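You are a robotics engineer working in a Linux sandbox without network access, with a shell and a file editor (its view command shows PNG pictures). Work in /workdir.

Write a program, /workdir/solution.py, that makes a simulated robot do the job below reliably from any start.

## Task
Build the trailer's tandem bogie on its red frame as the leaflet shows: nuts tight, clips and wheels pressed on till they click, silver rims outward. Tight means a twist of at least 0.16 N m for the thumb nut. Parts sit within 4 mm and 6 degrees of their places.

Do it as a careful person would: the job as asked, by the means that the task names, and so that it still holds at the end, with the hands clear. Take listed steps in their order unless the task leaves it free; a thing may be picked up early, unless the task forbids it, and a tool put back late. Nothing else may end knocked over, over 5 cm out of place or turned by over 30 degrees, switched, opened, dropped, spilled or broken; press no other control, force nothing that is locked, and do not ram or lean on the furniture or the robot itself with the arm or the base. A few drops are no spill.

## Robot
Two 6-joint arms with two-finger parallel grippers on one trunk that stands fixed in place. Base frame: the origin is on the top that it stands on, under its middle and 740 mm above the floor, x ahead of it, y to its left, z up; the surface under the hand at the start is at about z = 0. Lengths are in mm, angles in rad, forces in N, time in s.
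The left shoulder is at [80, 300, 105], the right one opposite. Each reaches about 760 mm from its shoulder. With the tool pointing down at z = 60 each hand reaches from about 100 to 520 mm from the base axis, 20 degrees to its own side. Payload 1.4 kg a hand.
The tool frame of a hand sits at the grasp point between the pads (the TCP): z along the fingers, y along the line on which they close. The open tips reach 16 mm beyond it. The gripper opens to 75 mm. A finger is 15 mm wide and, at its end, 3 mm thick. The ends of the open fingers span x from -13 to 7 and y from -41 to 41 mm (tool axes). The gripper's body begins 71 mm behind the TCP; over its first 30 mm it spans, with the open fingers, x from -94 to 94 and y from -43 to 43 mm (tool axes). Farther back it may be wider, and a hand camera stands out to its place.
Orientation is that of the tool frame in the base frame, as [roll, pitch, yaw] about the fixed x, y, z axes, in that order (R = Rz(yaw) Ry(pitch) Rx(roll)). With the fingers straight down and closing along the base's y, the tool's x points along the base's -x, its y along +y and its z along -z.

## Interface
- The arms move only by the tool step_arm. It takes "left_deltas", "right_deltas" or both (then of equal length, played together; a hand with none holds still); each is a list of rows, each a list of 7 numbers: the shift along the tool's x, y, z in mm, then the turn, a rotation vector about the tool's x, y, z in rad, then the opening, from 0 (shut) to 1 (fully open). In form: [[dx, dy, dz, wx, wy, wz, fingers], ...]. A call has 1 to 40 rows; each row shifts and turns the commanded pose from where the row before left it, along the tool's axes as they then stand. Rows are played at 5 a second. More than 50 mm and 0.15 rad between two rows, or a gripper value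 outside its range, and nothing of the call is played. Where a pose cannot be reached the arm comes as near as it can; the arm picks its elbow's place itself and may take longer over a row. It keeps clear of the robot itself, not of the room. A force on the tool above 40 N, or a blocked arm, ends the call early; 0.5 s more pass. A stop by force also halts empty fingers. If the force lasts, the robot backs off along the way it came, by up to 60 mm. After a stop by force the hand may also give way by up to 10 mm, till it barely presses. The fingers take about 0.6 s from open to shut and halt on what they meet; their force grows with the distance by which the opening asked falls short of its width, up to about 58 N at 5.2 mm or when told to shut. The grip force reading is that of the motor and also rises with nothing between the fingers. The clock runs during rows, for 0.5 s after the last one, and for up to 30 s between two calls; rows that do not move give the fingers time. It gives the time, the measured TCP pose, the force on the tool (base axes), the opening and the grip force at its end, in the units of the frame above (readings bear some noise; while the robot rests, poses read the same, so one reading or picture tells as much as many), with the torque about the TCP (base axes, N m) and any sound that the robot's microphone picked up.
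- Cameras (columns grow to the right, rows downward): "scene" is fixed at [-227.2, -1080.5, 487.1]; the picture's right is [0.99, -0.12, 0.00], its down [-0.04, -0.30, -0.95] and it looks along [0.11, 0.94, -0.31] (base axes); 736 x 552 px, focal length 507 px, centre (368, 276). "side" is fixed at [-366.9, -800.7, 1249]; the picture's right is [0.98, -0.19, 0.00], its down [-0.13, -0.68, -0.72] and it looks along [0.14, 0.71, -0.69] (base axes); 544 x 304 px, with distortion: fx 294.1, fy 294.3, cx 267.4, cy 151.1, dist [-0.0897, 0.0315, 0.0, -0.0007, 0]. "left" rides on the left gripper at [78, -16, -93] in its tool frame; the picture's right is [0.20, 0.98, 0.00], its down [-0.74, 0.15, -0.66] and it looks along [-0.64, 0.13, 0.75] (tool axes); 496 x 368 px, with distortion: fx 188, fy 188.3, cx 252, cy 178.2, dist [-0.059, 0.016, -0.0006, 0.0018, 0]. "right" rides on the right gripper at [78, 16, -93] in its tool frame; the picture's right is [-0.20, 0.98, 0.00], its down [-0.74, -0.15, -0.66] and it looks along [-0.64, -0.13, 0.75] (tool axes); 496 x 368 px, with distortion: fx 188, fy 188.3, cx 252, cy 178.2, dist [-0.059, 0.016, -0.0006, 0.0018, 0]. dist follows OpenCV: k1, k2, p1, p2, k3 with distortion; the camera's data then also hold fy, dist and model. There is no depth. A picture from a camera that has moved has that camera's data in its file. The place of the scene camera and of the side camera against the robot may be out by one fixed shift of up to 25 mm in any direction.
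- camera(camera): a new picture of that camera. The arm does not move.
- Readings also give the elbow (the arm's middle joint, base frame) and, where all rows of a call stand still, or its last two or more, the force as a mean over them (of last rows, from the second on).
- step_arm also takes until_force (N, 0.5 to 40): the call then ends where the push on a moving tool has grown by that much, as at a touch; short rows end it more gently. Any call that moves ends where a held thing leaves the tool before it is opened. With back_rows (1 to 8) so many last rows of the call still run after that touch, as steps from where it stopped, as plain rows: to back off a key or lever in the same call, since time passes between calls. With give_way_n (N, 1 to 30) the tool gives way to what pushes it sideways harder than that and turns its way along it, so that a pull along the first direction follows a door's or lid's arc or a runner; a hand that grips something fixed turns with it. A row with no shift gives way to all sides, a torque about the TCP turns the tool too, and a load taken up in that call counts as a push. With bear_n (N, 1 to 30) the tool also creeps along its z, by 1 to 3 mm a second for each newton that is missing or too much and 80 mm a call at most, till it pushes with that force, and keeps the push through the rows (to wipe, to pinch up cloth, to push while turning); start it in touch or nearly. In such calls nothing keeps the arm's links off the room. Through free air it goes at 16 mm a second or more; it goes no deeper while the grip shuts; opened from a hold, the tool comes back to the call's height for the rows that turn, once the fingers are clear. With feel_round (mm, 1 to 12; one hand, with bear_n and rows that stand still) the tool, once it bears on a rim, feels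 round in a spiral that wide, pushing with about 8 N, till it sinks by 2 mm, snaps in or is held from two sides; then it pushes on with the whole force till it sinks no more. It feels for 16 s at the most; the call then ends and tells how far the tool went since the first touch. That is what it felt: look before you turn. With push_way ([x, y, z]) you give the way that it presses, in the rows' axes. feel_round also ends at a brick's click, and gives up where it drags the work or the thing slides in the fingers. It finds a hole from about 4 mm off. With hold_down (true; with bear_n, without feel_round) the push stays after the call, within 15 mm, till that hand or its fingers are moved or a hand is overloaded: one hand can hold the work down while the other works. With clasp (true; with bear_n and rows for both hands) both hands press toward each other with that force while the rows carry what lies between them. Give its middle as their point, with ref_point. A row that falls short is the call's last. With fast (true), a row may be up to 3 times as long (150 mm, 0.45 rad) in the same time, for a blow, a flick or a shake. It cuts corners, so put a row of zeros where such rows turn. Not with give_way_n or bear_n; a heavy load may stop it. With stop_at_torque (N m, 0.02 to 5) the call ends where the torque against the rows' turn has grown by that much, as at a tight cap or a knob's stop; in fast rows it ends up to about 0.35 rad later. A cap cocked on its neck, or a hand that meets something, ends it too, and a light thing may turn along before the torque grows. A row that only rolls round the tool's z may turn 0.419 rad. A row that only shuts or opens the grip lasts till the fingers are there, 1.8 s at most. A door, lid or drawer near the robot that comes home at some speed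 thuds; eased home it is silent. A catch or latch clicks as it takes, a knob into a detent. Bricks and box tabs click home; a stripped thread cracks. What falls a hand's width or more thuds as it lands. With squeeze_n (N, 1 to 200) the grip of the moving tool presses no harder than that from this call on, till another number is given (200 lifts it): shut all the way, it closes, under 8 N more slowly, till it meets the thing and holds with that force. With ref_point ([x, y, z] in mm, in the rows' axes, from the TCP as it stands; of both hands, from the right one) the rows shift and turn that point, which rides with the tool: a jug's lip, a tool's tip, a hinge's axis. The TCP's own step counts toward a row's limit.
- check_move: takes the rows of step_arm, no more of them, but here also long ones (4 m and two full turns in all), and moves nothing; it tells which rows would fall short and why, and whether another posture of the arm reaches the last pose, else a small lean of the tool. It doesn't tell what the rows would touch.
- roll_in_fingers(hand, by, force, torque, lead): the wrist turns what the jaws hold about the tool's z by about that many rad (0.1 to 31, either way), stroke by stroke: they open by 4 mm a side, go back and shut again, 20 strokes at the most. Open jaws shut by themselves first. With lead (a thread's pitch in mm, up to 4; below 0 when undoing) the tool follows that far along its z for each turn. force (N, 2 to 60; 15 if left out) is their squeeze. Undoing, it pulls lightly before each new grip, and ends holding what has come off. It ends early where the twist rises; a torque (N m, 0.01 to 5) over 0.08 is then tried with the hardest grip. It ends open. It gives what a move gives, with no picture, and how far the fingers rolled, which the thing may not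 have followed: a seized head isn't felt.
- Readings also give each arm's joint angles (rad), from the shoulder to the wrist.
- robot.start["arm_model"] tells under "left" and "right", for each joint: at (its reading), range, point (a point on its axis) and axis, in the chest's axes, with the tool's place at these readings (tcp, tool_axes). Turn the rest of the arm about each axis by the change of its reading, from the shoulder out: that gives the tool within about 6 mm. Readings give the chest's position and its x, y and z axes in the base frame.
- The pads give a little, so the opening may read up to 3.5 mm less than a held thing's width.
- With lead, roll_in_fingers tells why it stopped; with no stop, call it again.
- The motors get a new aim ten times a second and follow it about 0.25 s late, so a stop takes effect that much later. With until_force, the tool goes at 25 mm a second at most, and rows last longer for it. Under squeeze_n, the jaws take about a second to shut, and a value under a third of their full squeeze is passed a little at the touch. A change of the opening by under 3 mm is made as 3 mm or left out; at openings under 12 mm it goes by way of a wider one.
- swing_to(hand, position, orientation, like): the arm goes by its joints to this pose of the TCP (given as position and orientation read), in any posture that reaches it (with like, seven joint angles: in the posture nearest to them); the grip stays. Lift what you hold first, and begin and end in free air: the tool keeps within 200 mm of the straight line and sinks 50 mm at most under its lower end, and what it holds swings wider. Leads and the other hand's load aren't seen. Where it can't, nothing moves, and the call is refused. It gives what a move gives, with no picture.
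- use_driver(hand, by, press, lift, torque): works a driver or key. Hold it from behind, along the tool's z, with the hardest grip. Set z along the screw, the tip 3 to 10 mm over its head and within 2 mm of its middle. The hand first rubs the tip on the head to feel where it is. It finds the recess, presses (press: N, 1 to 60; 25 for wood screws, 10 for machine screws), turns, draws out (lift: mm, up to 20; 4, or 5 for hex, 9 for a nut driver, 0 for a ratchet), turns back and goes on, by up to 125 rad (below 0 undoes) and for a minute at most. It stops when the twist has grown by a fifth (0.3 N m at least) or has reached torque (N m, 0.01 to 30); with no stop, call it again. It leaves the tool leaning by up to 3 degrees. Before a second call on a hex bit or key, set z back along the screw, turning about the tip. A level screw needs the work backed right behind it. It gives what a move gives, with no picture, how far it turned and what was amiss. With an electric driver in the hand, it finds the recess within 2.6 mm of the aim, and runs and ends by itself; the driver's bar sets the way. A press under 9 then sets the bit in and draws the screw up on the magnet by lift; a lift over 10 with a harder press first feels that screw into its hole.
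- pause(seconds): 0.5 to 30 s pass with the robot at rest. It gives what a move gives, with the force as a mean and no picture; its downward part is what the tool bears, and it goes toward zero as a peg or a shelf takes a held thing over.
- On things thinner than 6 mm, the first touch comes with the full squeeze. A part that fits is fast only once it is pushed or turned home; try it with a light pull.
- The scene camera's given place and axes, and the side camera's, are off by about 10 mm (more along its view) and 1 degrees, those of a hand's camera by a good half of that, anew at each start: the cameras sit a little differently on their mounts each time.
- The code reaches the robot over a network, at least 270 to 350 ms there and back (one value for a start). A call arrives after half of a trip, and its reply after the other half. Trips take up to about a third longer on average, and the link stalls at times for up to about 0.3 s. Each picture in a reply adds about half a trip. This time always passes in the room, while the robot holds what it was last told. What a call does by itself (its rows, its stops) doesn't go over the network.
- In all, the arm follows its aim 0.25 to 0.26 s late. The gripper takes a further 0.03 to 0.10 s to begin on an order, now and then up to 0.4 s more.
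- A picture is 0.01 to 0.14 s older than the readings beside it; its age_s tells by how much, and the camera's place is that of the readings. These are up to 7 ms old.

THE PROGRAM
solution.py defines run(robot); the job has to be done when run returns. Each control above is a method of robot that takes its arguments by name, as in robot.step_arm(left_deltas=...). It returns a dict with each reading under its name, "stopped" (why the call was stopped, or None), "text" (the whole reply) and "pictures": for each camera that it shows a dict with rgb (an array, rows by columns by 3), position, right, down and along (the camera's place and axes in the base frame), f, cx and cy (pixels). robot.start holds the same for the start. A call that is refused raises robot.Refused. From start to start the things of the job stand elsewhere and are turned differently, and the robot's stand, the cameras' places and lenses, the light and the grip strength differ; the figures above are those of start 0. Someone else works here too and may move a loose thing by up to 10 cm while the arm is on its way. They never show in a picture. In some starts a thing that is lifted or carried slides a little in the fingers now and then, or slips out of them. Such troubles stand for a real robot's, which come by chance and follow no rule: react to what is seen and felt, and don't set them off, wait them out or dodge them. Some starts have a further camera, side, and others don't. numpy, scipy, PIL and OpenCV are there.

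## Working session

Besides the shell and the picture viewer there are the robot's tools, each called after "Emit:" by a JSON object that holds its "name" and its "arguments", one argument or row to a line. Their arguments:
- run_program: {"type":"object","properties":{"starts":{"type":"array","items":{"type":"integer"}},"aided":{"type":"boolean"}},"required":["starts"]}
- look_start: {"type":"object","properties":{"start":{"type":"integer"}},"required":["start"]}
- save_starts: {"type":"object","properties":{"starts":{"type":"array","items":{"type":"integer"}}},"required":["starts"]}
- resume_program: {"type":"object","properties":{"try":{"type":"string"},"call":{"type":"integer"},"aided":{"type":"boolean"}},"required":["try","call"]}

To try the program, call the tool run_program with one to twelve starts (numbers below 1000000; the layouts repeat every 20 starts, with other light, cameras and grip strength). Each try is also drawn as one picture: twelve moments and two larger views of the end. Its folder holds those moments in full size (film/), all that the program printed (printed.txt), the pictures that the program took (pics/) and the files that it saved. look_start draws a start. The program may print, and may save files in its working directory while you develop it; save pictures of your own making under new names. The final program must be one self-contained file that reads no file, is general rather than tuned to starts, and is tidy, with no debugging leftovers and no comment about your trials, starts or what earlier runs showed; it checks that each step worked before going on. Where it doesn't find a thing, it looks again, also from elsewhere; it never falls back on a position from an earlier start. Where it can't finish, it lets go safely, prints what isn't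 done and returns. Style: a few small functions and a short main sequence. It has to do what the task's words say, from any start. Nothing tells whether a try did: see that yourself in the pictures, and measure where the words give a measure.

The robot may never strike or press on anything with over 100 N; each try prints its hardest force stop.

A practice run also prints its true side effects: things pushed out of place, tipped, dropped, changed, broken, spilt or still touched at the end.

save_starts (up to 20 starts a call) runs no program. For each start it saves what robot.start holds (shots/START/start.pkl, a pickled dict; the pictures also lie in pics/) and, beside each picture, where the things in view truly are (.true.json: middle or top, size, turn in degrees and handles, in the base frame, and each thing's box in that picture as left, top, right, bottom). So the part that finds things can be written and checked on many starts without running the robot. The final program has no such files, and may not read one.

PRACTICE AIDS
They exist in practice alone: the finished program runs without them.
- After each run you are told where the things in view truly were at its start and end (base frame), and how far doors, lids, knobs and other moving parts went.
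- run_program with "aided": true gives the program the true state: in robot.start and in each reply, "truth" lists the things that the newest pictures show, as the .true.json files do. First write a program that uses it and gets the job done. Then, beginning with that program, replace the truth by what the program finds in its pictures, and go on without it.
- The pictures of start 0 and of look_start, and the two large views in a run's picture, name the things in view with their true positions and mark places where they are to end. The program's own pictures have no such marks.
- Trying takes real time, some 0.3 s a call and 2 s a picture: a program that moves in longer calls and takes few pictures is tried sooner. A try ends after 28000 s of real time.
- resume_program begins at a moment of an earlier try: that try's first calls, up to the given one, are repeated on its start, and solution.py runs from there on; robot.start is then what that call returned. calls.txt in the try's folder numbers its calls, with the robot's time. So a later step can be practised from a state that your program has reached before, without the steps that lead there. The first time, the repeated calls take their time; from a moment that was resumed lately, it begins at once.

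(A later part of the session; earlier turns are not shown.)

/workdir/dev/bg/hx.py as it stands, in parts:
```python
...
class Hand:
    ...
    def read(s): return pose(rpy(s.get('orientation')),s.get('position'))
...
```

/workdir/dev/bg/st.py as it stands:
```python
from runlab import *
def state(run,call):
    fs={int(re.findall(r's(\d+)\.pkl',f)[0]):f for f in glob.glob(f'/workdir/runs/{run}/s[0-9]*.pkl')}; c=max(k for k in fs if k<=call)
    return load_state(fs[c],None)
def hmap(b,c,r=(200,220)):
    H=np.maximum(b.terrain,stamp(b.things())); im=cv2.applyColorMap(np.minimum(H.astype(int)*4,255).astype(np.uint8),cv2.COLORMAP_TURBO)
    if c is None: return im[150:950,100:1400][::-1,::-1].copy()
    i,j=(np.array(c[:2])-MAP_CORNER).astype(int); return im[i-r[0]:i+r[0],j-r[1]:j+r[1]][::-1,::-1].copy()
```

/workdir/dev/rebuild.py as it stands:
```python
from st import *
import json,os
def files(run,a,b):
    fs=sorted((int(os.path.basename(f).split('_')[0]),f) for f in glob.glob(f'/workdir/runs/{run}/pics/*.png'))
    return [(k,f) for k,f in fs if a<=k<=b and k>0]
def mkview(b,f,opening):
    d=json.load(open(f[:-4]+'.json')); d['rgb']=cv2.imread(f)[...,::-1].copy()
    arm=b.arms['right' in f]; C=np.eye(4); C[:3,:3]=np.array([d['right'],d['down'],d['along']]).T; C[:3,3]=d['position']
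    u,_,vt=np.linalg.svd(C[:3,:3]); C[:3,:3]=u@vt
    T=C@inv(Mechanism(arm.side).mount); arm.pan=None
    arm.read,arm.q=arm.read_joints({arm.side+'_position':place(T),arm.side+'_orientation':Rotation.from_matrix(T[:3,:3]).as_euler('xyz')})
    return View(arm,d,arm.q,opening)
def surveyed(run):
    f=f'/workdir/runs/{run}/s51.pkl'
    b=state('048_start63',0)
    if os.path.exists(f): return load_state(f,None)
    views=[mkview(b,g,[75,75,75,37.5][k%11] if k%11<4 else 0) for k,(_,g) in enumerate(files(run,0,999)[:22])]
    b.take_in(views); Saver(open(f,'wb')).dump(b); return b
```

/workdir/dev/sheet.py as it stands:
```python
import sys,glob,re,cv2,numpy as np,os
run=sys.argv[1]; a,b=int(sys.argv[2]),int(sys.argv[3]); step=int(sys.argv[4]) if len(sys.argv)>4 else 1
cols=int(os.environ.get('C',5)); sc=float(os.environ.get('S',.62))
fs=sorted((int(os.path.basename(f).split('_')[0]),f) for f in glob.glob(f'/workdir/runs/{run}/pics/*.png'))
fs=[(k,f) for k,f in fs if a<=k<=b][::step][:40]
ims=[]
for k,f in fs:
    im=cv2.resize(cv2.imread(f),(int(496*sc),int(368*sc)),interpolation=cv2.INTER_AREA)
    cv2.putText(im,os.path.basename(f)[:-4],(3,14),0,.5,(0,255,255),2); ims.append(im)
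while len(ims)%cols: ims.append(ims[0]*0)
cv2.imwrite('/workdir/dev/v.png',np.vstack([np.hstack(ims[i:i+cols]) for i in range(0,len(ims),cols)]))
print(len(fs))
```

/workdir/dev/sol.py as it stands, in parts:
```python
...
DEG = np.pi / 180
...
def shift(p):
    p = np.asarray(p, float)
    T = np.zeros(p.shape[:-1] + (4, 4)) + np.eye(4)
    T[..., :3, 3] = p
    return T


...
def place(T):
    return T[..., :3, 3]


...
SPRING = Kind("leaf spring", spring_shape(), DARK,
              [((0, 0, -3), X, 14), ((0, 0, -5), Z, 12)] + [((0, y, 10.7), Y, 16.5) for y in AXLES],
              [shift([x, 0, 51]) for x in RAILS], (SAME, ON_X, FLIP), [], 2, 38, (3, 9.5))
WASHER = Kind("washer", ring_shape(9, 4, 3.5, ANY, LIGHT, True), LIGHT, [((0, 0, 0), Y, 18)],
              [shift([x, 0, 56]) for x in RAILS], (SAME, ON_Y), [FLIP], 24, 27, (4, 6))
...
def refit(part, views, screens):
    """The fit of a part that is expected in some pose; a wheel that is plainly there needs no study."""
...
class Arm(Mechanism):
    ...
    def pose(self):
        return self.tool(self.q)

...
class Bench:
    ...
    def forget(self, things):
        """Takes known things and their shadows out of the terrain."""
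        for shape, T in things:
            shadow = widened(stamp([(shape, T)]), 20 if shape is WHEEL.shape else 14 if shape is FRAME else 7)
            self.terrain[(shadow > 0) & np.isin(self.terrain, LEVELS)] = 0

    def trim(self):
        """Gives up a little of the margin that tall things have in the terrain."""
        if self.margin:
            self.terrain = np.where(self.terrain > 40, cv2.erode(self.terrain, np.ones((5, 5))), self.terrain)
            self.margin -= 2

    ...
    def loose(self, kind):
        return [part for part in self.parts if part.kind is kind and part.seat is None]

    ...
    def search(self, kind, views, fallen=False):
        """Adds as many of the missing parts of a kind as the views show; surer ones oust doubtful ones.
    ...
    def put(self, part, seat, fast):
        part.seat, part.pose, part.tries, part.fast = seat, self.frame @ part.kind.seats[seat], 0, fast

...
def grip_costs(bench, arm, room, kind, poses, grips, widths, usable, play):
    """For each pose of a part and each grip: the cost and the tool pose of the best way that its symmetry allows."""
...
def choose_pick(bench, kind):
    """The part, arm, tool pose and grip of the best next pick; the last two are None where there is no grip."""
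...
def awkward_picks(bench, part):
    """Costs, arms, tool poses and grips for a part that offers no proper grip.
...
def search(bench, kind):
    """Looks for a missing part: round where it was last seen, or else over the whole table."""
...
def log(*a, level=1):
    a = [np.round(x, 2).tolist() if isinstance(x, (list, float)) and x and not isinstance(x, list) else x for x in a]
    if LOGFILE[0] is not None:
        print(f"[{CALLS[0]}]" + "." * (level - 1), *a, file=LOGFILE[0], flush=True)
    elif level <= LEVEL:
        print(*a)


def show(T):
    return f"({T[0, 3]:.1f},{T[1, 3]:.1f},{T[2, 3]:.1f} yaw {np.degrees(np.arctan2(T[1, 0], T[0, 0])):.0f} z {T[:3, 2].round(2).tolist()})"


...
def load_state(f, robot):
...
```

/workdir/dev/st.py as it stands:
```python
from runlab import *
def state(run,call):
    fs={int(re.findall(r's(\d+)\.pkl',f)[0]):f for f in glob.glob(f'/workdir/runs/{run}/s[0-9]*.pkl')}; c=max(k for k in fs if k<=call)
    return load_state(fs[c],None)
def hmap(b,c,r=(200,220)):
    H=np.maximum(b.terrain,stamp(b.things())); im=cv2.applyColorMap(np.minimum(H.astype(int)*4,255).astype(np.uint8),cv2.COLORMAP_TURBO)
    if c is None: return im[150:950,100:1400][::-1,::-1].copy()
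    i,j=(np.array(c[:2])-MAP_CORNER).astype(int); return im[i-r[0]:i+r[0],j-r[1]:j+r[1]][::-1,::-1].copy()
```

View /workdir/dev/v.png

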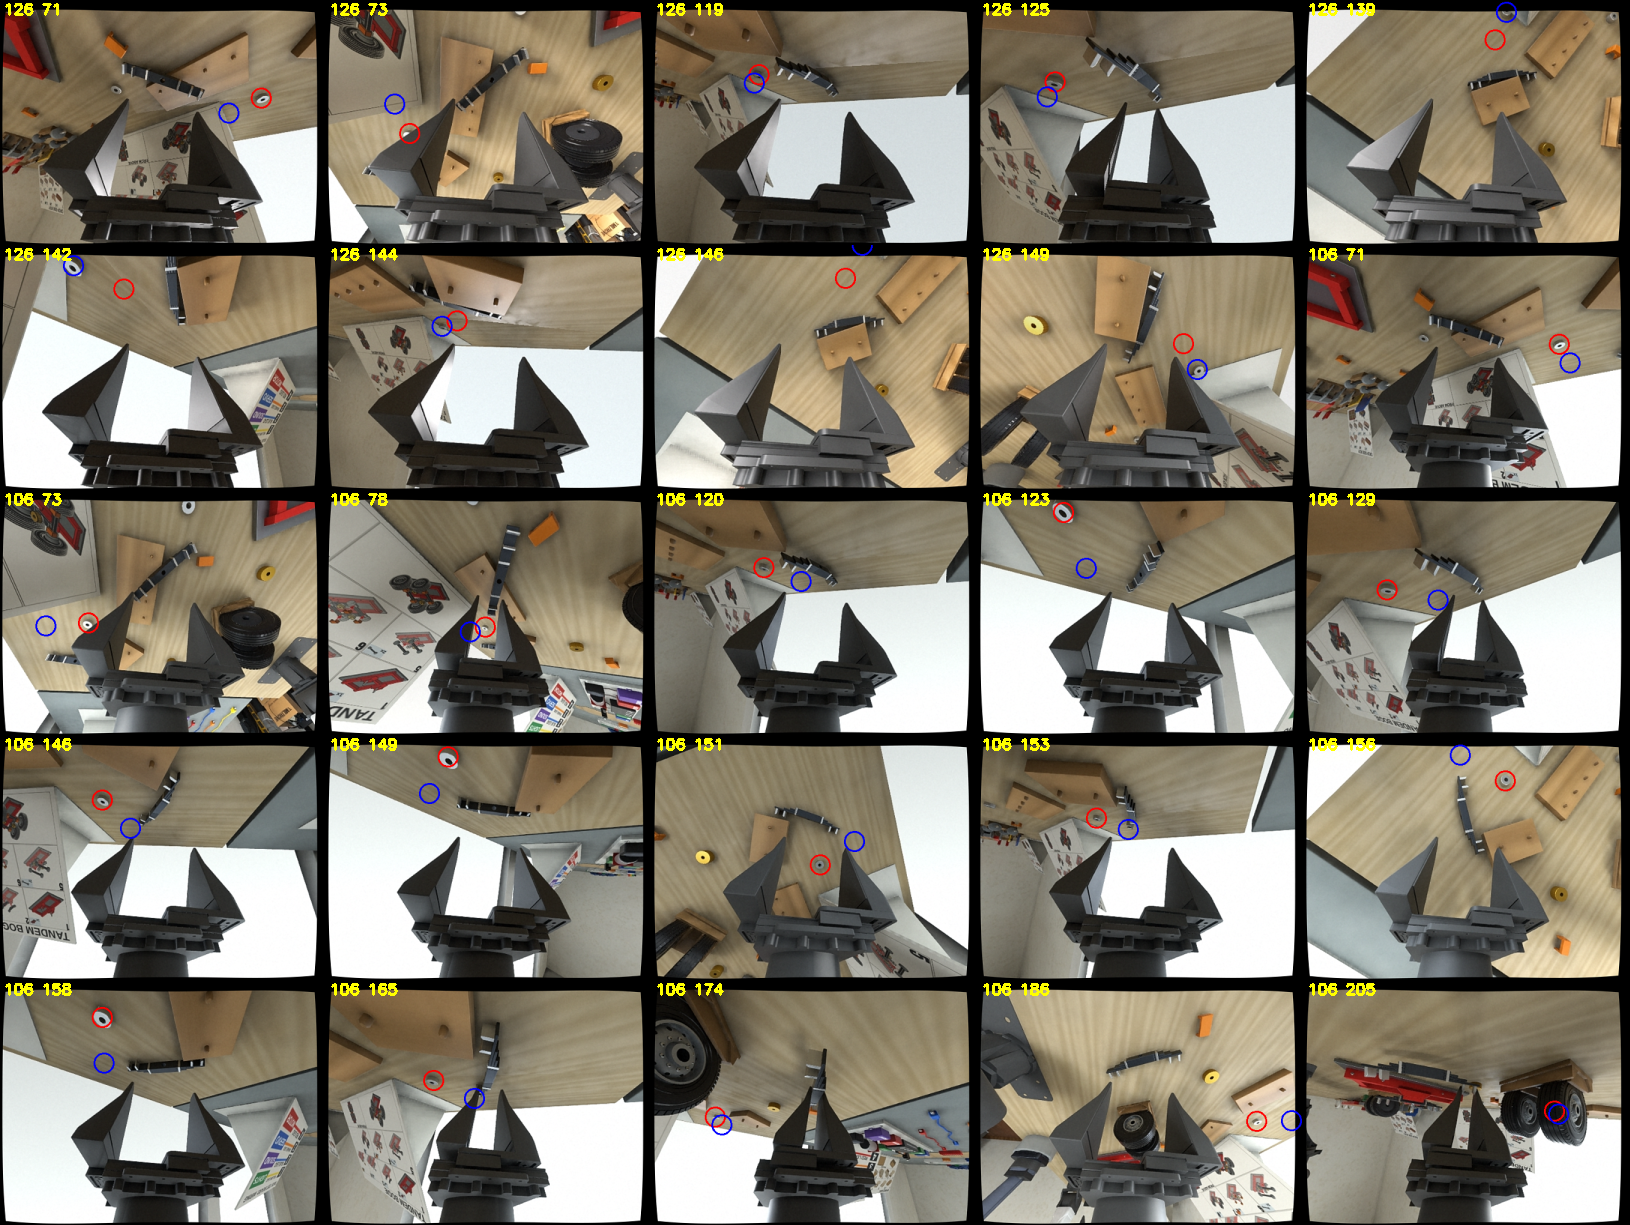

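```bash
cd /workdir/dev; head -4 ../runs/049_start106/printed.txt; ls -d ../runs/*_start6 ../runs/*_start46 ../runs/*_start66 ../runs/*_start86 2>/dev/null; grep -n "spring\|gripped\|TROUBLE\|picking\|load\|hover" ../runs/044_start46/log.txt | sed -n 3,32p | cut -c1-190; C=4 S=.8 python sheet.py 056_start126 112 144 1; sed -n 125,140p ../runs/056_start126/calls.txt
```

```text
Step 5 didn't work: stopped in row 1 (left hand): the held thing left the tool; the commanded pose is now the measured one
Step 12 didn't work: the washer isn't where it was
Step 13 didn't work: the washer isn't where it was
Step 14 didn't work: the washer isn't where it was
../runs/007_start6
../runs/033_start6
../runs/040_start6
../runs/044_start46
../runs/050_start6
../runs/051_start6
../runs/052_start6
59:[47] checkpoint leaf spring cpu 137 t 85 at 12:36 rss 357
61:[47] checkpoint leaf spring cpu 137 t 85 at 12:36 rss 421
62:[47] choose leaf spring [[6.5, 4.4], [60.0, 60.0]] stops 0 [0. 0.] 0 1
67:[51] inspect leaf spring left (462.9,99.0,19.5 yaw 133 z [-0.37, 0.01, 0.93]) 0.73 [-0.5 -1.   0.2]
68:[51] choose leaf spring [[6.3, 4.0], [60.0, 60.0]] stops 0 [0. 0.] 0 1
72:[53] hover leaf spring 0.63 [-0.7  0.7 -0. ] [ 0.1 -0.   0. ] (458.9,98.4,27.6 yaw 47 z [0.37, -0.01, -0.93])
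90:[62] gripped -0.9 13.2 [ 0.4  0.  -0.6]
96:[66] load 0.67 [0.  0.3 1.3] [-0.2 -1.7  0.1] 13.2
105:[73] load 0.7 [ 0.4 -0.  -0.7] [0.  0.4 0. ] 13.2
126:[85] led in leaf spring 1 0 28.3 [-0.1  0.6 24.7] [-2.6, 4.4, -2.2] (227.1,-50.1,64.6 yaw -150 z [-0.02, -0.01, -1.0])
158:[104] led in leaf spring 1 2.2 3.7 [ 0.  -0.4  0.1] [-3.6, 5.8, -1.8] (227.1,-50.1,64.6 yaw -150 z [-0.02, -0.01, -1.0])
159:[106] checkpoint leaf spring cpu 141 t 196 at 12:37 rss 421
162:[108] SEATED leaf spring 1 (0.58, [0.0, 0.0, 1.0]) (0.55, [0.0, 1.0, 5.0])
163:[108] checkpoint leaf spring cpu 141 t 198 at 12:37 rss 421
164:[108] choose leaf spring [[48.1]] stops 449 [0.] 0 0
169:[112] inspect leaf spring left (637.1,336.2,16.3 yaw 82 z [0.1, -0.85, 0.51]) 0.65 [-1.4  1.2  1.7]
170:[112] choose leaf spring [[44.7]] stops 449 [0.] 0 0
175:[115] hover leaf spring 0.52 [ 0.  -0.7  0.5] [-0.2 -0.2 -0.4] (630.4,345.2,23.9 yaw -155 z [0.58, -0.36, -0.73])
191:[123] gripped -0.4 12.9 [-1.   0.   0.2]
196:[126] load 0.31 [-0.2  0.  -3. ] [ 0.  -0.2 -0.1] 12.9
217:[139] checkpoint leaf spring cpu 150 t 256 at 12:38 rss 421
218:[139] choose leaf spring [[19.4]] stops 388 [0.] 0 0
225:[144] inspect leaf spring right (457.6,-82.4,12.0 yaw -160 z [0.0, 0.01, 1.0]) 0.79 [ 5.  -0.6  4.7]
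226:[144] choose leaf spring [[1.7]] stops 0 [0.] 0 0
230:[146] hover leaf spring 0.72 [-0.1 -0.2 -0. ] [0.3 0.2 0.1] (458.0,-83.2,21.0 yaw 110 z [-0.0, -0.01, -1.0])
243:[153] gripped -2.2 13.2 [-0.1  0.  -0.6]
250:[158] load 0.77 [-0.3  0.2 -0.3] [-0.4  0.1  0. ] 13.2
281:[175] led in leaf spring 0 0 4.9 [-0.3 -0.8  1.3] [-1.9, -1.4, 2.8] (258.7,-109.5,62.7 yaw -150 z [0.0, -0.01, -1.0])
282:[177] checkpoint leaf spring cpu 155 t 323 at 12:39 rss 421
285:[179] SEATED leaf spring 0 (0.69, [0.0, -0.0, -1.0]) (0.51, [-0.0, -0.0, 6.0])
7
125 282.0 s camera
126 291.4 s step_arm
127 292.4 s step_arm
128 293.5 s step_arm
129 293.8 s camera
130 295.2 s step_arm
131 296.3 s step_arm
132 297.4 s step_arm
133 298.4 s step_arm
134 299.5 s step_arm
135 300.5 s step_arm
136 301.6 s step_arm
137 302.7 s step_arm
138 303.7 s step_arm
139 305.2 s step_arm
140 306.9 s step_arm
```

View /workdir/dev/v.png

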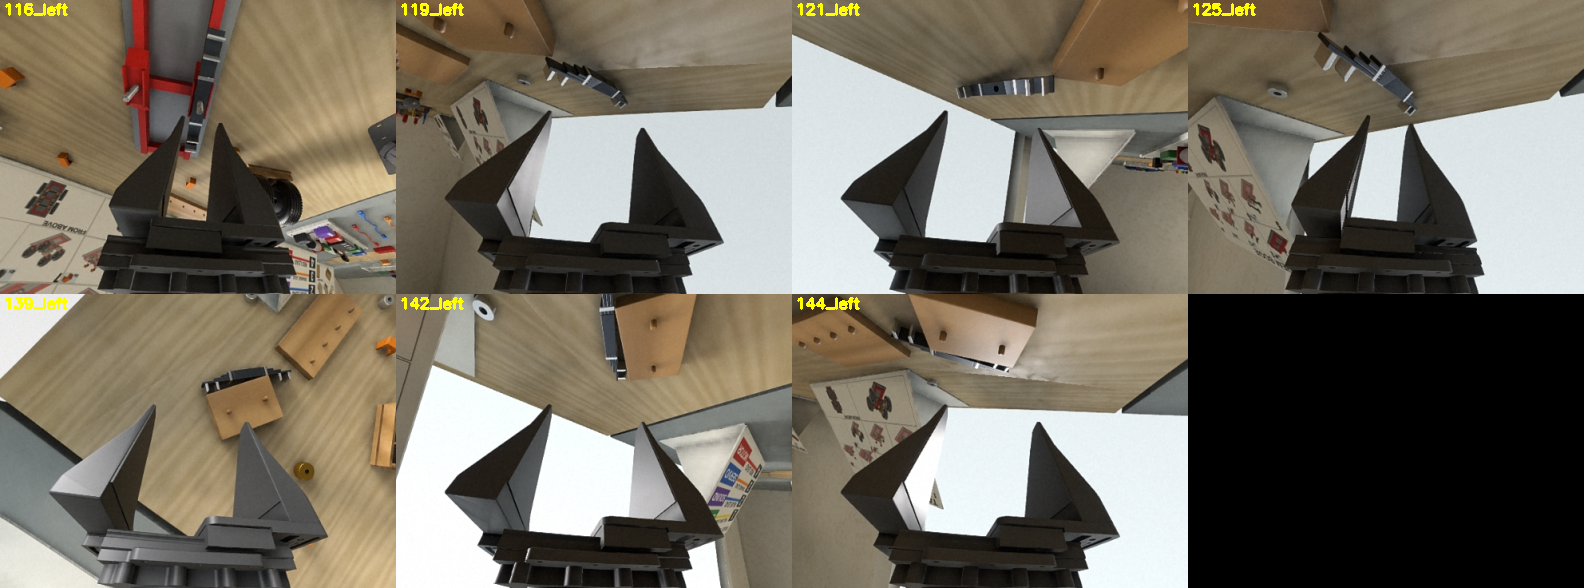

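```bash
cd /workdir/dev; cat > /tmp/b.py <<'E'
import glob,re
for f in sorted(glob.glob('/workdir/runs/0*_start*/log.txt')):
    L=open(f).read().split('\n')
    for i,l in enumerate(L):
        if 'picking' in l and ('True Grip' in l or 'slant=np' in l) or re.search(r'\] (slant|aslant)',l):
            out=[]
            for m in L[i+1:i+90]:
                if 'picking' in m: break
                if any(w in m for w in('hover','gripped','TROUBLE','] load','] drop')): out.append(re.sub(r'\[\d+\] ','',m)[:46])
            if any('hover' in o for o in out): print(f.split('/')[-2], re.sub(r'np.float64|np.|Grip|width=|mounts=','',l)[:70],'|',' | '.join(out[:4]))
E
python /tmp/b.py | cut -c1-260 | tail -40
cat > /tmp/a.py <<'E'
from rebuild import *
for run,a,c in (('056_start126',119,121),('049_start106',120,123)):
  b=surveyed(run)
  s0,s1=[p for p in b.parts if p.kind is SPRING]
  if s0.pose[0,3]>600: s0,s1=s1,s0
  b.put(s0,1,False); s0.checked=True
  vs=[mkview(b,f,75) for k,f in files(run,a,c)]
  f=refit(s1,vs,[]); print(show(f.pose),f.quality); s1.pose=f.pose
  b.busy=None
  r=choose_pick(b,SPRING); print(r[1].side, show(r[2]), r[3])
  for o in awkward_picks(b,s1):
    if o[0]<80: print('  ',round(o[0],1),o[1].side,show(o[2]),o[3].width,o[3].mounts,round(o[3].slant/DEG))
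E
PYTHONPATH=.:$PYTHONPATH python /tmp/a.py 2>&1 | tail -40
```

```text
044_start51 [2104] slanted 3.2 ((31.0), False, slant=(0.2617993877991494)) | hover wheel 0.5 [ 0.6  0.  -0.4] [-0.2  0.   0 | gripped -2.2 25.4 [1.5 0.  0.9] | drop inf 60.4 (210.0,30.0,43.0 yaw 60 z [0.87, | load 0.79 [1.2 0.4 0.1] [-0.2  0.9  0.4] 25.4
044_start51 [2132] slanted 3.2 ((31.0), False, slant=(-0.2617993877991494)) | hover wheel 0.65 [ 0.2 -0.1 -0.2] [0.1 0.3 0.  | gripped -0.1 25.7 [-0.1  0.   0.2] | drop inf 60.1 (340.0,-210.0,43.0 yaw 120 z [0. | load 0.38 [-6.9 -0.  -3.7] [-0.5 -0.3  0.2] 25
044_start51 [2136] slanted 3.1 ((31.0), False, slant=(-0.2617993877991494)) | hover wheel 0.65 [ 0.2 -0.1 -0.2] [0.1 0.3 0.  | gripped -0.1 25.7 [-0.1  0.   0.2] | drop inf 60.1 (340.0,-210.0,43.0 yaw 120 z [0. | load 0.38 [-6.9 -0.  -3.7] [-0.5 -0.3  0.2] 25
044_start51 [2143] slanted 3.1 ((31.0), False, slant=(-0.2617993877991494)) | hover wheel 0.65 [ 0.2 -0.1 -0.2] [0.1 0.3 0.  | gripped -0.1 25.7 [-0.1  0.   0.2] | drop inf 60.1 (340.0,-210.0,43.0 yaw 120 z [0. | load 0.38 [-6.9 -0.  -3.7] [-0.5 -0.3  0.2] 25
044_start51 [2169] slanted 3.2 ((31.0), False, slant=(0.2617993877991494)) | hover wheel 0.69 [ 0.9 -0.7  0. ] [-0.3  0.7   | gripped 0.5 26.0 [0.5 0.  0.3] | drop inf 60.0 (330.0,-280.0,43.0 yaw -80 z [-0 | load 0.55 [ 2.2  0.2 -0.6] [-1.  -0.2  1.3] 25
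044_start51 [2174] slanted 3.2 ((31.0), False, slant=(-0.2617993877991494)) | hover wheel 0.69 [ 0.9 -0.7  0. ] [-0.3  0.7   | gripped 0.5 26.0 [0.5 0.  0.3] | drop inf 60.0 (330.0,-280.0,43.0 yaw -80 z [-0 | load 0.55 [ 2.2  0.2 -0.6] [-1.  -0.2  1.3] 25
044_start51 [2197] slanted 3.2 ((31.0), False, slant=(-0.2617993877991494)) | hover wheel 0.65 [-1.1  0.4 -0.1] [-0.   0.2 - | gripped -0.1 25.7 [-0.4  0.  -0.1] | drop inf 60.0 (330.0,-280.0,43.0 yaw 100 z [0. | load 0.57 [ 2.7  0.2 -3.6] [-1.8 -0.3 -0.1] 25
044_start51 [2202] slanted 3.2 ((31.0), False, slant=(-0.2617993877991494)) | hover wheel 0.65 [-1.1  0.4 -0.1] [-0.   0.2 - | gripped -0.1 25.7 [-0.4  0.  -0.1] | drop inf 60.0 (330.0,-280.0,43.0 yaw 100 z [0. | load 0.57 [ 2.7  0.2 -3.6] [-1.8 -0.3 -0.1] 25
044_start51 [2224] slanted 3.2 ((31.0), False, slant=(0.2617993877991494)) | hover wheel 0.7 [-0.5  0.6 -0.3] [-0.1  0.7 -1 | gripped -1.3 25.4 [0.9 0.  1. ] | drop inf 60.0 (330.0,-280.0,43.0 yaw 100 z [0. | load 0.75 [ 2.1 -0.3 -0.9] [-0.2  0.  -0.6] 25
044_start51 [2229] slanted 3.1 ((31.0), False, slant=(-0.2617993877991494)) | hover wheel 0.7 [-0.5  0.6 -0.3] [-0.1  0.7 -1 | gripped -1.3 25.4 [0.9 0.  1. ] | drop inf 60.0 (330.0,-280.0,43.0 yaw 100 z [0. | load 0.75 [ 2.1 -0.3 -0.9] [-0.2  0.  -0.6] 25
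044_start51 [2258] slanted 3.2 ((31.0), False, slant=(-0.2617993877991494)) | hover wheel 0.78 [-0.2 -0.7  0.1] [-0.1  0.8 - | gripped -1.2 25.7 [-0.2  0.  -1. ] | drop inf 60.0 (170.0,-30.0,43.0 yaw 0 z [0.0,  | load 0.6 [0.1 0.3 0.1] [-1.7  0.   0. ] 25.7
044_start51 [2263] slanted 3.2 ((31.0), False, slant=(-0.2617993877991494)) | hover wheel 0.78 [-0.2 -0.7  0.1] [-0.1  0.8 - | gripped -1.2 25.7 [-0.2  0.  -1. ] | drop inf 60.0 (170.0,-30.0,43.0 yaw 0 z [0.0,  | load 0.6 [0.1 0.3 0.1] [-1.7  0.   0. ] 25.7
044_start51 [2289] slanted 3.2 ((31.0), False, slant=(-0.2617993877991494)) | hover wheel 0.74 [-0.5 -1.9  0.8] [-0.6 -0.  - | gripped 0.2 25.7 [-0.1  0.   0.3] | drop inf 60.1 (170.0,-30.0,43.0 yaw 180 z [0.0 | load 0.59 [ 1.  -0.5 -3.4] [ 0.2 -0.5 -0.4] 25
044_start51 [2295] slanted 3.1 ((31.0), False, slant=(-0.2617993877991494)) | hover wheel 0.74 [-0.5 -1.9  0.8] [-0.6 -0.  - | gripped 0.2 25.7 [-0.1  0.   0.3] | drop inf 60.1 (170.0,-30.0,43.0 yaw 180 z [0.0 | load 0.59 [ 1.  -0.5 -3.4] [ 0.2 -0.5 -0.4] 25
044_start51 [2323] slanted 3.2 ((31.0), False, slant=(0.2617993877991494)) | hover wheel 0.54 [-0.2  0.7  0.2] [ 1.1 -0.  - | gripped -1.8 25.4 [-0.2  0.  -1.8] | drop inf 60.4 (270.0,0.0,43.0 yaw 80 z [0.98,  | load 0.76 [ 1.6 -0.  -3. ] [0.9 0.4 0.6] 25.4
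044_start51 [2331] slanted 3.2 ((31.0), False, slant=(-0.2617993877991494)) | hover wheel 0.54 [-0.2  0.7  0.2] [ 1.1 -0.  - | gripped -1.8 25.4 [-0.2  0.  -1.8] | drop inf 60.4 (270.0,0.0,43.0 yaw 80 z [0.98,  | load 0.76 [ 1.6 -0.  -3. ] [0.9 0.4 0.6] 25.4
044_start51 [2337] slanted 3.2 ((31.0), False, slant=(0.2617993877991494)) | hover wheel 0.54 [-0.2  0.7  0.2] [ 1.1 -0.  - | gripped -1.8 25.4 [-0.2  0.  -1.8] | drop inf 60.4 (270.0,0.0,43.0 yaw 80 z [0.98,  | load 0.76 [ 1.6 -0.  -3. ] [0.9 0.4 0.6] 25.4
044_start51 [2371] slanted 3.2 ((31.0), False, slant=(-0.2617993877991494)) | hover wheel 0.39 [0.4 0.6 0. ] [ 0.1  0.6 -0.2 | gripped -2.6 25.4 [-0.2  0.   0.8] | drop inf 60.4 (210.0,30.0,43.0 yaw -120 z [-0. | load 0.73 [-0.   0.8  6.3] [ 0.8  0.1 -0. ] 25
044_start51 [2377] slanted 3.2 ((31.0), False, slant=(-0.2617993877991494)) | hover wheel 0.39 [0.4 0.6 0. ] [ 0.1  0.6 -0.2 | gripped -2.6 25.4 [-0.2  0.   0.8] | drop inf 60.4 (210.0,30.0,43.0 yaw -120 z [-0. | load 0.73 [-0.   0.8  6.3] [ 0.8  0.1 -0. ] 25
045_start43 [833] slanted 4.2 ((29.0), False, slant=(0.2617993877991494)) | hover clip 0.82 [-0.3 -0.6 -0.4] [-0.  -0.  -0 | gripped 2.5 24.2 [-1.5  0.   2.7] | drop inf 16.5 (250.0,30.0,7.5 yaw 40 z [0.0, 0 | load 0.58 [3.1 0.5 0.8] [-0.1  1.7  0.2] 24.2
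045_start43 [842] slanted 4.0 ((29.0), False, slant=(0.2617993877991494)) | hover clip 0.82 [-0.3 -0.6 -0.4] [-0.  -0.  -0 | gripped 2.5 24.2 [-1.5  0.   2.7] | drop inf 16.5 (250.0,30.0,7.5 yaw 40 z [0.0, 0 | load 0.58 [3.1 0.5 0.8] [-0.1  1.7  0.2] 24.2
045_start45 [245] slanted inf ((23.0), False, slant=(-0.7853981633974483)) | TROUBLE the washer isn't where it was | hover washer 0.31 [-0.3  0.1 -0.1] [ 0. -0.  0
045_start45 [972] slanted 31.4 ((29.0), False, slant=(0.2617993877991494)) | hover clip 0.78 [ 0.7 -0.5 -0.2] [-0.1 -0.1 -0 | gripped 2.4 24.1 [-1.8  0.   2. ] | drop inf 25.9 (210.0,0.0,7.5 yaw 20 z [0.0, 0. | load 0.77 [3.4 0.  0.6] [-0.1 -0.3  0.1] 23.8
045_start45 [979] slanted 31.2 ((29.0), False, slant=(0.2617993877991494)) | hover clip 0.78 [ 0.7 -0.5 -0.2] [-0.1 -0.1 -0 | gripped 2.4 24.1 [-1.8  0.   2. ] | drop inf 25.9 (210.0,0.0,7.5 yaw 20 z [0.0, 0. | load 0.77 [3.4 0.  0.6] [-0.1 -0.3  0.1] 23.8
045_start47 [834] slanted 16.6 ((19.0), False, slant=(0.2617993877991494)) | hover clip 0.82 [ 0.3 -0.9 -0. ] [-0.1  0.   1 | gripped 3.2 13.1 [-1.9  0.   4.2] | drop inf 17.1 (370.0,90.0,7.5 yaw 160 z [0.0,  | load 0.88 [0.2 0.  0.5] [-0.  -0.4  0. ] 13.1
045_start50 [602] slanted 3.2 ((15.0), False, slant=(0.2617993877991494)) | hover axle 0.61 [-0.  -0.   0.7] [-0.2 -0.2 -0 | gripped -0.4 9.3 [-0.3  0.  -0.4] | drop inf 12.4 (170.0,-120.0,16.0 yaw 20 z [0.3 | load 0.72 [-0.3 -0.   3.6] [-0.2  0.6  0.6] 9.
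045_start50 [607] slanted 3.2 ((15.0), False, slant=(-0.2617993877991494)) | hover axle 0.61 [-0.  -0.   0.7] [-0.2 -0.2 -0 | gripped -0.4 9.3 [-0.3  0.  -0.4] | drop inf 12.4 (170.0,-120.0,16.0 yaw 20 z [0.3 | load 0.72 [-0.3 -0.   3.6] [-0.2  0.6  0.6] 9.
045_start50 [837] slanted 14.0 ((29.0), False, slant=(0.2617993877991494)) | hover clip 0.64 [-1.6 -1.   0.4] [ 0.  -0.   0 | gripped 1.7 23.6 [0.2 0.  2. ] | drop inf 17.3 (180.0,-10.0,7.5 yaw 140 z [0.0, | load 0.58 [ 0.1  0.6 -1.6] [-0.1  1.3  0.2] 23
045_start50 [845] slanted 30.1 ((29.0), False, slant=(0.2617993877991494)) | hover clip 0.64 [-1.6 -1.   0.4] [ 0.  -0.   0 | gripped 1.7 23.6 [0.2 0.  2. ] | drop inf 17.3 (180.0,-10.0,7.5 yaw 140 z [0.0, | load 0.58 [ 0.1  0.6 -1.6] [-0.1  1.3  0.2] 23
045_start51 [927] slanted 3.2 ((15.0), False, slant=(0.2617993877991494)) | hover axle 0.55 [-0.2  0.1  0.3] [-0.  -0.2  0 | gripped -3.1 9.3 [1.  0.  0.4] | drop inf 12.9 (240.0,20.0,16.0 yaw 40 z [0.64, | load 0.53 [0.4 0.2 1.7] [0.2 0.2 0.3] 9.3
045_start51 [932] slanted 3.2 ((15.0), False, slant=(0.2617993877991494)) | hover axle 0.55 [-0.2  0.1  0.3] [-0.  -0.2  0 | gripped -3.1 9.3 [1.  0.  0.4] | drop inf 12.9 (240.0,20.0,16.0 yaw 40 z [0.64, | load 0.53 [0.4 0.2 1.7] [0.2 0.2 0.3] 9.3
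045_start52 [1372] slanted inf ((29.0), False, slant=(-0.7853981633974483)) | TROUBLE the clip isn't where it was | hover clip 0.72 [-1.4 -0.1 -0.1] [0.  0.  0.2] | gripped 1.7 23.2 [-1.5  0.   1.1] | drop inf 44.3 (260.0,270.0,7.0 yaw 120 z [0.5,
045_start52 [1381] slanted inf ((29.0), False, slant=(-0.7853981633974483)) | TROUBLE the clip isn't where it was | hover clip 0.72 [-1.4 -0.1 -0.1] [0.  0.  0.2] | gripped 1.7 23.2 [-1.5  0.   1.1] | drop inf 44.3 (260.0,270.0,7.0 yaw 120 z [0.5,
045_start52 [1390] slanted inf ((29.0), False, slant=(-0.7853981633974483)) | TROUBLE the clip isn't where it was | hover clip 0.72 [-1.4 -0.1 -0.1] [0.  0.  0.2] | gripped 1.7 23.2 [-1.5  0.   1.1] | drop inf 44.3 (260.0,270.0,7.0 yaw 120 z [0.5,
045_start57 [1212] slanted 3.8 ((29.0), False, slant=(-0.5235987755982988)) | hover clip 0.71 [-0.2 -0.1  0.1] [-0.1 -0.2  0 | gripped -1.4 23.0 [-0.3  0.   0.3] | drop inf 17.2 (200.0,0.0,7.5 yaw 0 z [0.0, 0.0 | load 0.57 [-1.6  0.  -6.7] [-0.1 -2.5  0.1] 23
045_start57 [1632] slanted 24.1 ((31.0), False, slant=(-0.7853981633974483)) | hover wheel 0.2 [-0.2  0.   0. ] [-0.1  0.2  0 | TROUBLE the wheel has moved | TROUBLE stopped in row 1 (left hand): the forc | TROUBLE stopped in row 4 (left hand): the held
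055_start110 [647] picking inf 3.2 True ((15.0), False, slant=(-0.2617993877991494) | hover axle 0.56 [0.3 0.1 0.8] [-0.4 -0.3 -0.1] | gripped -1.3 9.5 [0.1 0.  0. ] | drop inf 12.4 (170.0,-120.0,16.0 yaw 20 z [0.3 | load 0.4 [-1.8 -1.5  1.3] [ 0.1  0.3 -0.4] 
055_start111 [891] picking inf 3.2 True ((15.0), False, slant=(0.2617993877991494)) | hover axle 0.6 [ 0.6 -0.3  0.3] [ 0.3 -0.1  0. | gripped -0.3 9.4 [ 0.6  0.  -0.5] | drop inf 12.9 (250.0,20.0,16.0 yaw 40 z [0.64, | load 0.33 [-0.1 -0.3  0.4] [-0.  -0.3  0
055_start115 [441] picking 27.7 0.9 True ((25.0), True, slant=0) | hover thumb nut 0.62 [-0.1  0.2  0.2] [-0.1  0 | gripped 0.2 23.9 [0.2 0.  0.1] | drop inf 36.8 (170.0,-20.0,12.5 yaw -40 z [-0. | load 0.67 [-3.2 -0.  -0.5] [ -0.  -13.7   0. ]
055_start116 [1316] picking inf 6.6 True ((31.0), False, slant=(0.7853981633974483) | hover wheel 0.4 [-0.1 -0.1  0.1] [-0.2  0.2 -1 | gripped -0.3 0.0 [-0.9  0.  -0.4] | TROUBLE the grip on the wheel is wrong
(640.1,338.2,15.8 yaw 84 z [0.1, -0.8, 0.58]) 0.5707015480037763
choose leaf spring [[51.1]] stops 453 [0.] 0 0
picking 15.1 7.0 True Grip(width=np.float64(19.0), mounts=False, slant=np.float64(0.7853981633974483))
left (634.1,341.2,24.6 yaw 131 z [0.53, -0.1, -0.84]) Grip(width=np.float64(19.0), mounts=False, slant=np.float64(0.7853981633974483))
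   16.2 left (636.5,349.4,24.2 yaw -152 z [0.59, -0.42, -0.69]) 12.0 False 0
   18.5 left (630.1,346.1,24.2 yaw -152 z [0.59, -0.42, -0.69]) 12.0 False 0
   15.4 left (633.8,348.0,24.3 yaw -155 z [0.55, -0.44, -0.71]) 12.0 False 0
   10.8 left (635.1,338.8,23.5 yaw -145 z [0.44, 0.33, -0.84]) 17.0 False -45
   12.5 left (584.0,332.1,37.4 yaw 97 z [0.44, -0.49, -0.75]) 21.5 False -30
   12.9 left (633.9,345.1,24.1 yaw -152 z [0.54, -0.2, -0.81]) 17.0 False -15
   14.7 left (634.4,334.5,26.8 yaw 150 z [0.52, 0.47, -0.71]) 19.0 False 15
   10.8 left (584.5,323.5,38.4 yaw -90 z [0.39, 0.37, -0.84]) 21.5 False 30
   7.0 left (634.1,341.2,24.6 yaw 131 z [0.53, -0.1, -0.84]) 19.0 False 45
(639.4,335.2,14.4 yaw 85 z [0.11, -0.8, 0.59]) 0.6661971077938539
choose leaf spring [[60.0]] stops 445 [0.] 0 0
picking inf 7.0 True Grip(width=np.float64(19.0), mounts=False, slant=np.float64(0.7853981633974483))
left (633.3,338.2,23.2 yaw 132 z [0.53, -0.11, -0.84]) Grip(width=np.float64(19.0), mounts=False, slant=np.float64(0.7853981633974483))
   14.6 left (635.7,346.4,23.4 yaw -152 z [0.6, -0.42, -0.68]) 12.0 False 0
   13.8 left (633.0,344.9,23.5 yaw -154 z [0.56, -0.45, -0.7]) 12.0 False 0
   8.0 left (634.3,335.8,22.1 yaw -144 z [0.44, 0.32, -0.84]) 17.0 False -45
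   7.5 left (632.6,338.4,21.7 yaw -144 z [0.58, 0.1, -0.81]) 17.0 False -30
   10.7 left (586.1,329.7,36.5 yaw 98 z [0.21, -0.56, -0.8]) 21.5 False -15
   14.8 left (633.6,331.4,25.9 yaw 150 z [0.52, 0.47, -0.71]) 19.0 False 15
   10.6 left (583.8,318.6,36.1 yaw -91 z [0.39, 0.5, -0.77]) 21.5 False 30
   7.0 left (633.3,338.2,23.2 yaw 132 z [0.53, -0.11, -0.84]) 19.0 False 45
```

```bash
cd /workdir/dev; sed -n 178,231p ../src/b_shapes.py; cat > /tmp/a.py <<'E'
from rebuild import *
import sol
for P in ((619.5,175.2,6.3),(618.3,173.3,6.3),(619.4,171.7,4.4),(619,170,4)):
  b=load_state('/tmp/b126.pkl',None); b.busy=None
  p=b.loose(WASHER)[0]; b.forget([(WASHER.shape,p.pose)]); p.pose=shift(np.array(P)-place(p.pose))@p.pose
  for t in range(4):
    room=b.room(p); kind=WASHER
    c=min(grip_costs(b,arm,room,kind,p.pose[None],kind.grips,kind.widths,kind.usable,kind.play[0])[0].min() for arm in b.arms)
    o=min(awkward_picks(b,p),key=lambda o:o[0])
    print(P,t,round(c,1),round(o[0],1),show(o[2]),round(o[3].slant/DEG))
    b.trim()
E
PYTHONPATH=.:$PYTHONPATH python /tmp/a.py 2>&1 | tail -40
```

```text
@cache
def hand_shape(opening):
    """The fingers in the tool frame, with the edges that stand free of the gripper's body."""
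    pieces = [np.concatenate(FINGER[k:k + 2]) + opening / 2 * Y for k in (0, 1)]
    shape = Shape(*[(piece * [1, s, 1], DARK) for piece in pieces for s in (-1, 1)])
    shape.edges = shape.edges[shape.edges[:, 2] > -42]
    return shape


class Kind:
    """One sort of part, about its own middle.

    A grip is (point between the pads, closing axis, width); the hand may come from any side of that axis,
    and the first grip is the one to mount it with. A part comes to its seat from "entry" mm away. "play" is how
    far the hand may stay above its planned height in picking, and how far the part may stop short of its seat."""

    def __init__(self, name, shape, paint, grips, seats, rests, flips, turns, entry, play):
        self.name, self.shape, self.paint, self.entry, self.play = name, shape, paint, entry, play
        self.seats, self.rests, self.round = np.array(seats), np.array(rests), turns > 2
        self.symmetries = np.concatenate([turn(Z, np.arange(turns) * 2 * np.pi / turns) @ F for F in (SAME, *flips)])
        self.widths = np.array([width for *_, width in grips for _ in (1, -1)], float)
        around = turn(Y, np.arange(APPROACHES) * 2 * np.pi / APPROACHES) @ shift(-PAD)
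        self.grips = np.array([shift(point) @ ONTO[np.argmax(axis)] @ side @ around
                               for point, axis, _ in grips for side in (SAME, turn(Z, np.pi))])
        fingers = apply(self.grips, finger_points(self.widths + 2)[:, None])
        self.usable = (shape.depth(fingers) < 0).all(-1)


SAME, FLIP, ON_X, ON_Y = np.eye(4), turn(X, np.pi), turn(Y, -np.pi / 2), turn(X, np.pi / 2)
ONTO = turn(Z, np.pi / 2), SAME, ON_Y
APPROACHES = 36
RAILS, AXLES, AXLE_HEIGHT = (-34, 34), (-52.4, 52.4), 57

FRAME = frame_shape()
SPRING = Kind("leaf spring", spring_shape(), DARK,
              [((0, 0, -3), X, 14), ((0, 0, -5), Z, 12)] + [((0, y, 10.7), Y, 16.5) for y in AXLES],
              [shift([x, 0, 51]) for x in RAILS], (SAME, ON_X, FLIP), [], 2, 38, (3, 9.5))
WASHER = Kind("washer", ring_shape(9, 4, 3.5, ANY, LIGHT, True), LIGHT, [((0, 0, 0), Y, 18)],
              [shift([x, 0, 56]) for x in RAILS], (SAME, ON_Y), [FLIP], 24, 27, (4, 6))
NUT = Kind("thumb nut", ring_shape(12.5, 5.4, 3.3, BRASS, BRASS, False), BRASS, [((0, 0, 0), Y, 25)],
           [shift([x, 0, 65.5]) for x in RAILS], (SAME, ON_Y), [], 24, 18, (4, 6.8))
AXLE = Kind("axle", axle_shape(), DARK, [((0, 0, 0), X, 10)],
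            [shift([0, y, AXLE_HEIGHT]) @ turn(Z, np.pi / 2) @ ON_Y for y in AXLES], [ON_Y], [FLIP], 4, 21, (4, 8.5))
CLIP = Kind("clip", clip_shape(), ORANGE, [((0, 0, 1), Y, 24), ((0, 0, 1), X, 14)],
            [shift([x, y, 60]) for x in RAILS for y in AXLES], (SAME, ON_X, ON_Y, FLIP), [], 2, 19, (4, 6))
WHEEL = Kind("wheel", wheel_shape(0), DARK, [((0, 25, 0), Z, 26)],
             [shift([72 * s, y, AXLE_HEIGHT]) @ turn(Z, s * np.pi / 2) @ ON_Y for s in (-1, 1) for y in AXLES],
             (ON_Y, SAME), [], 18, 40, (4, 8))
SPRING.usable[4:] &= apply(SPRING.grips[4:], FINGER_POINTS)[..., 2].min(-1) > 3.3
WHEEL.usable &= WHEEL.grips[..., 1, 2] < -.8
KINDS = SPRING, WASHER, NUT, AXLE, CLIP, WHEEL
CRADLE, CRADLED, CRADLE_FLOOR = Shape((box((-22, 22), (-40, 40), (0, 22)), ANY)), (-28.7, 28.7), 7
PAIR = copy(WHEEL)
PAIR.shape, PAIR.rests = wheel_shape(*CRADLED), WHEEL.rests[:1]
(619.5, 175.2, 6.3) 0 56.7 43.8 (614.5,180.7,17.5 yaw 133 z [0.46, -0.5, -0.73]) 0
(619.5, 175.2, 6.3) 1 45.7 32.9 (614.9,184.1,17.8 yaw 118 z [0.3, -0.57, -0.77]) 0
(619.5, 175.2, 6.3) 2 30.7 24.8 (614.5,180.7,17.5 yaw 133 z [0.46, -0.5, -0.73]) 0
(619.5, 175.2, 6.3) 3 27.3 24.5 (614.5,180.7,17.5 yaw 133 z [0.46, -0.5, -0.73]) 0
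(618.3, 173.3, 6.3) 0 55.4 43.9 (614.8,179.9,17.5 yaw 118 z [0.32, -0.6, -0.73]) 0
(618.3, 173.3, 6.3) 1 51.3 39.5 (613.3,178.8,17.5 yaw 133 z [0.46, -0.5, -0.73]) 0
(618.3, 173.3, 6.3) 2 37.8 27.4 (613.7,182.2,17.8 yaw 118 z [0.3, -0.57, -0.77]) 0
(618.3, 173.3, 6.3) 3 26.2 24.7 (613.3,178.8,17.5 yaw 133 z [0.46, -0.5, -0.73]) 0
(619.4, 171.7, 4.4) 0 57.3 51.1 (614.4,177.2,17.5 yaw 133 z [0.46, -0.5, -0.73]) 0
(619.4, 171.7, 4.4) 1 53.3 42.4 (615.9,178.3,17.5 yaw 118 z [0.32, -0.6, -0.73]) 0
(619.4, 171.7, 4.4) 2 43.5 26.1 (615.9,178.3,17.5 yaw 118 z [0.32, -0.6, -0.73]) 0
(619.4, 171.7, 4.4) 3 37.1 26.1 (615.9,178.3,17.5 yaw 118 z [0.32, -0.6, -0.73]) 0
(619, 170, 4) 0 59.2 52.8 (614.0,175.5,17.2 yaw 133 z [0.46, -0.5, -0.73]) 0
(619, 170, 4) 1 53.3 47.2 (614.0,175.5,17.2 yaw 133 z [0.46, -0.5, -0.73]) 0
(619, 170, 4) 2 47.5 26.1 (615.5,176.6,17.2 yaw 118 z [0.32, -0.6, -0.73]) 0
(619, 170, 4) 3 39.1 26.1 (615.5,176.6,17.2 yaw 118 z [0.32, -0.6, -0.73]) 0
```

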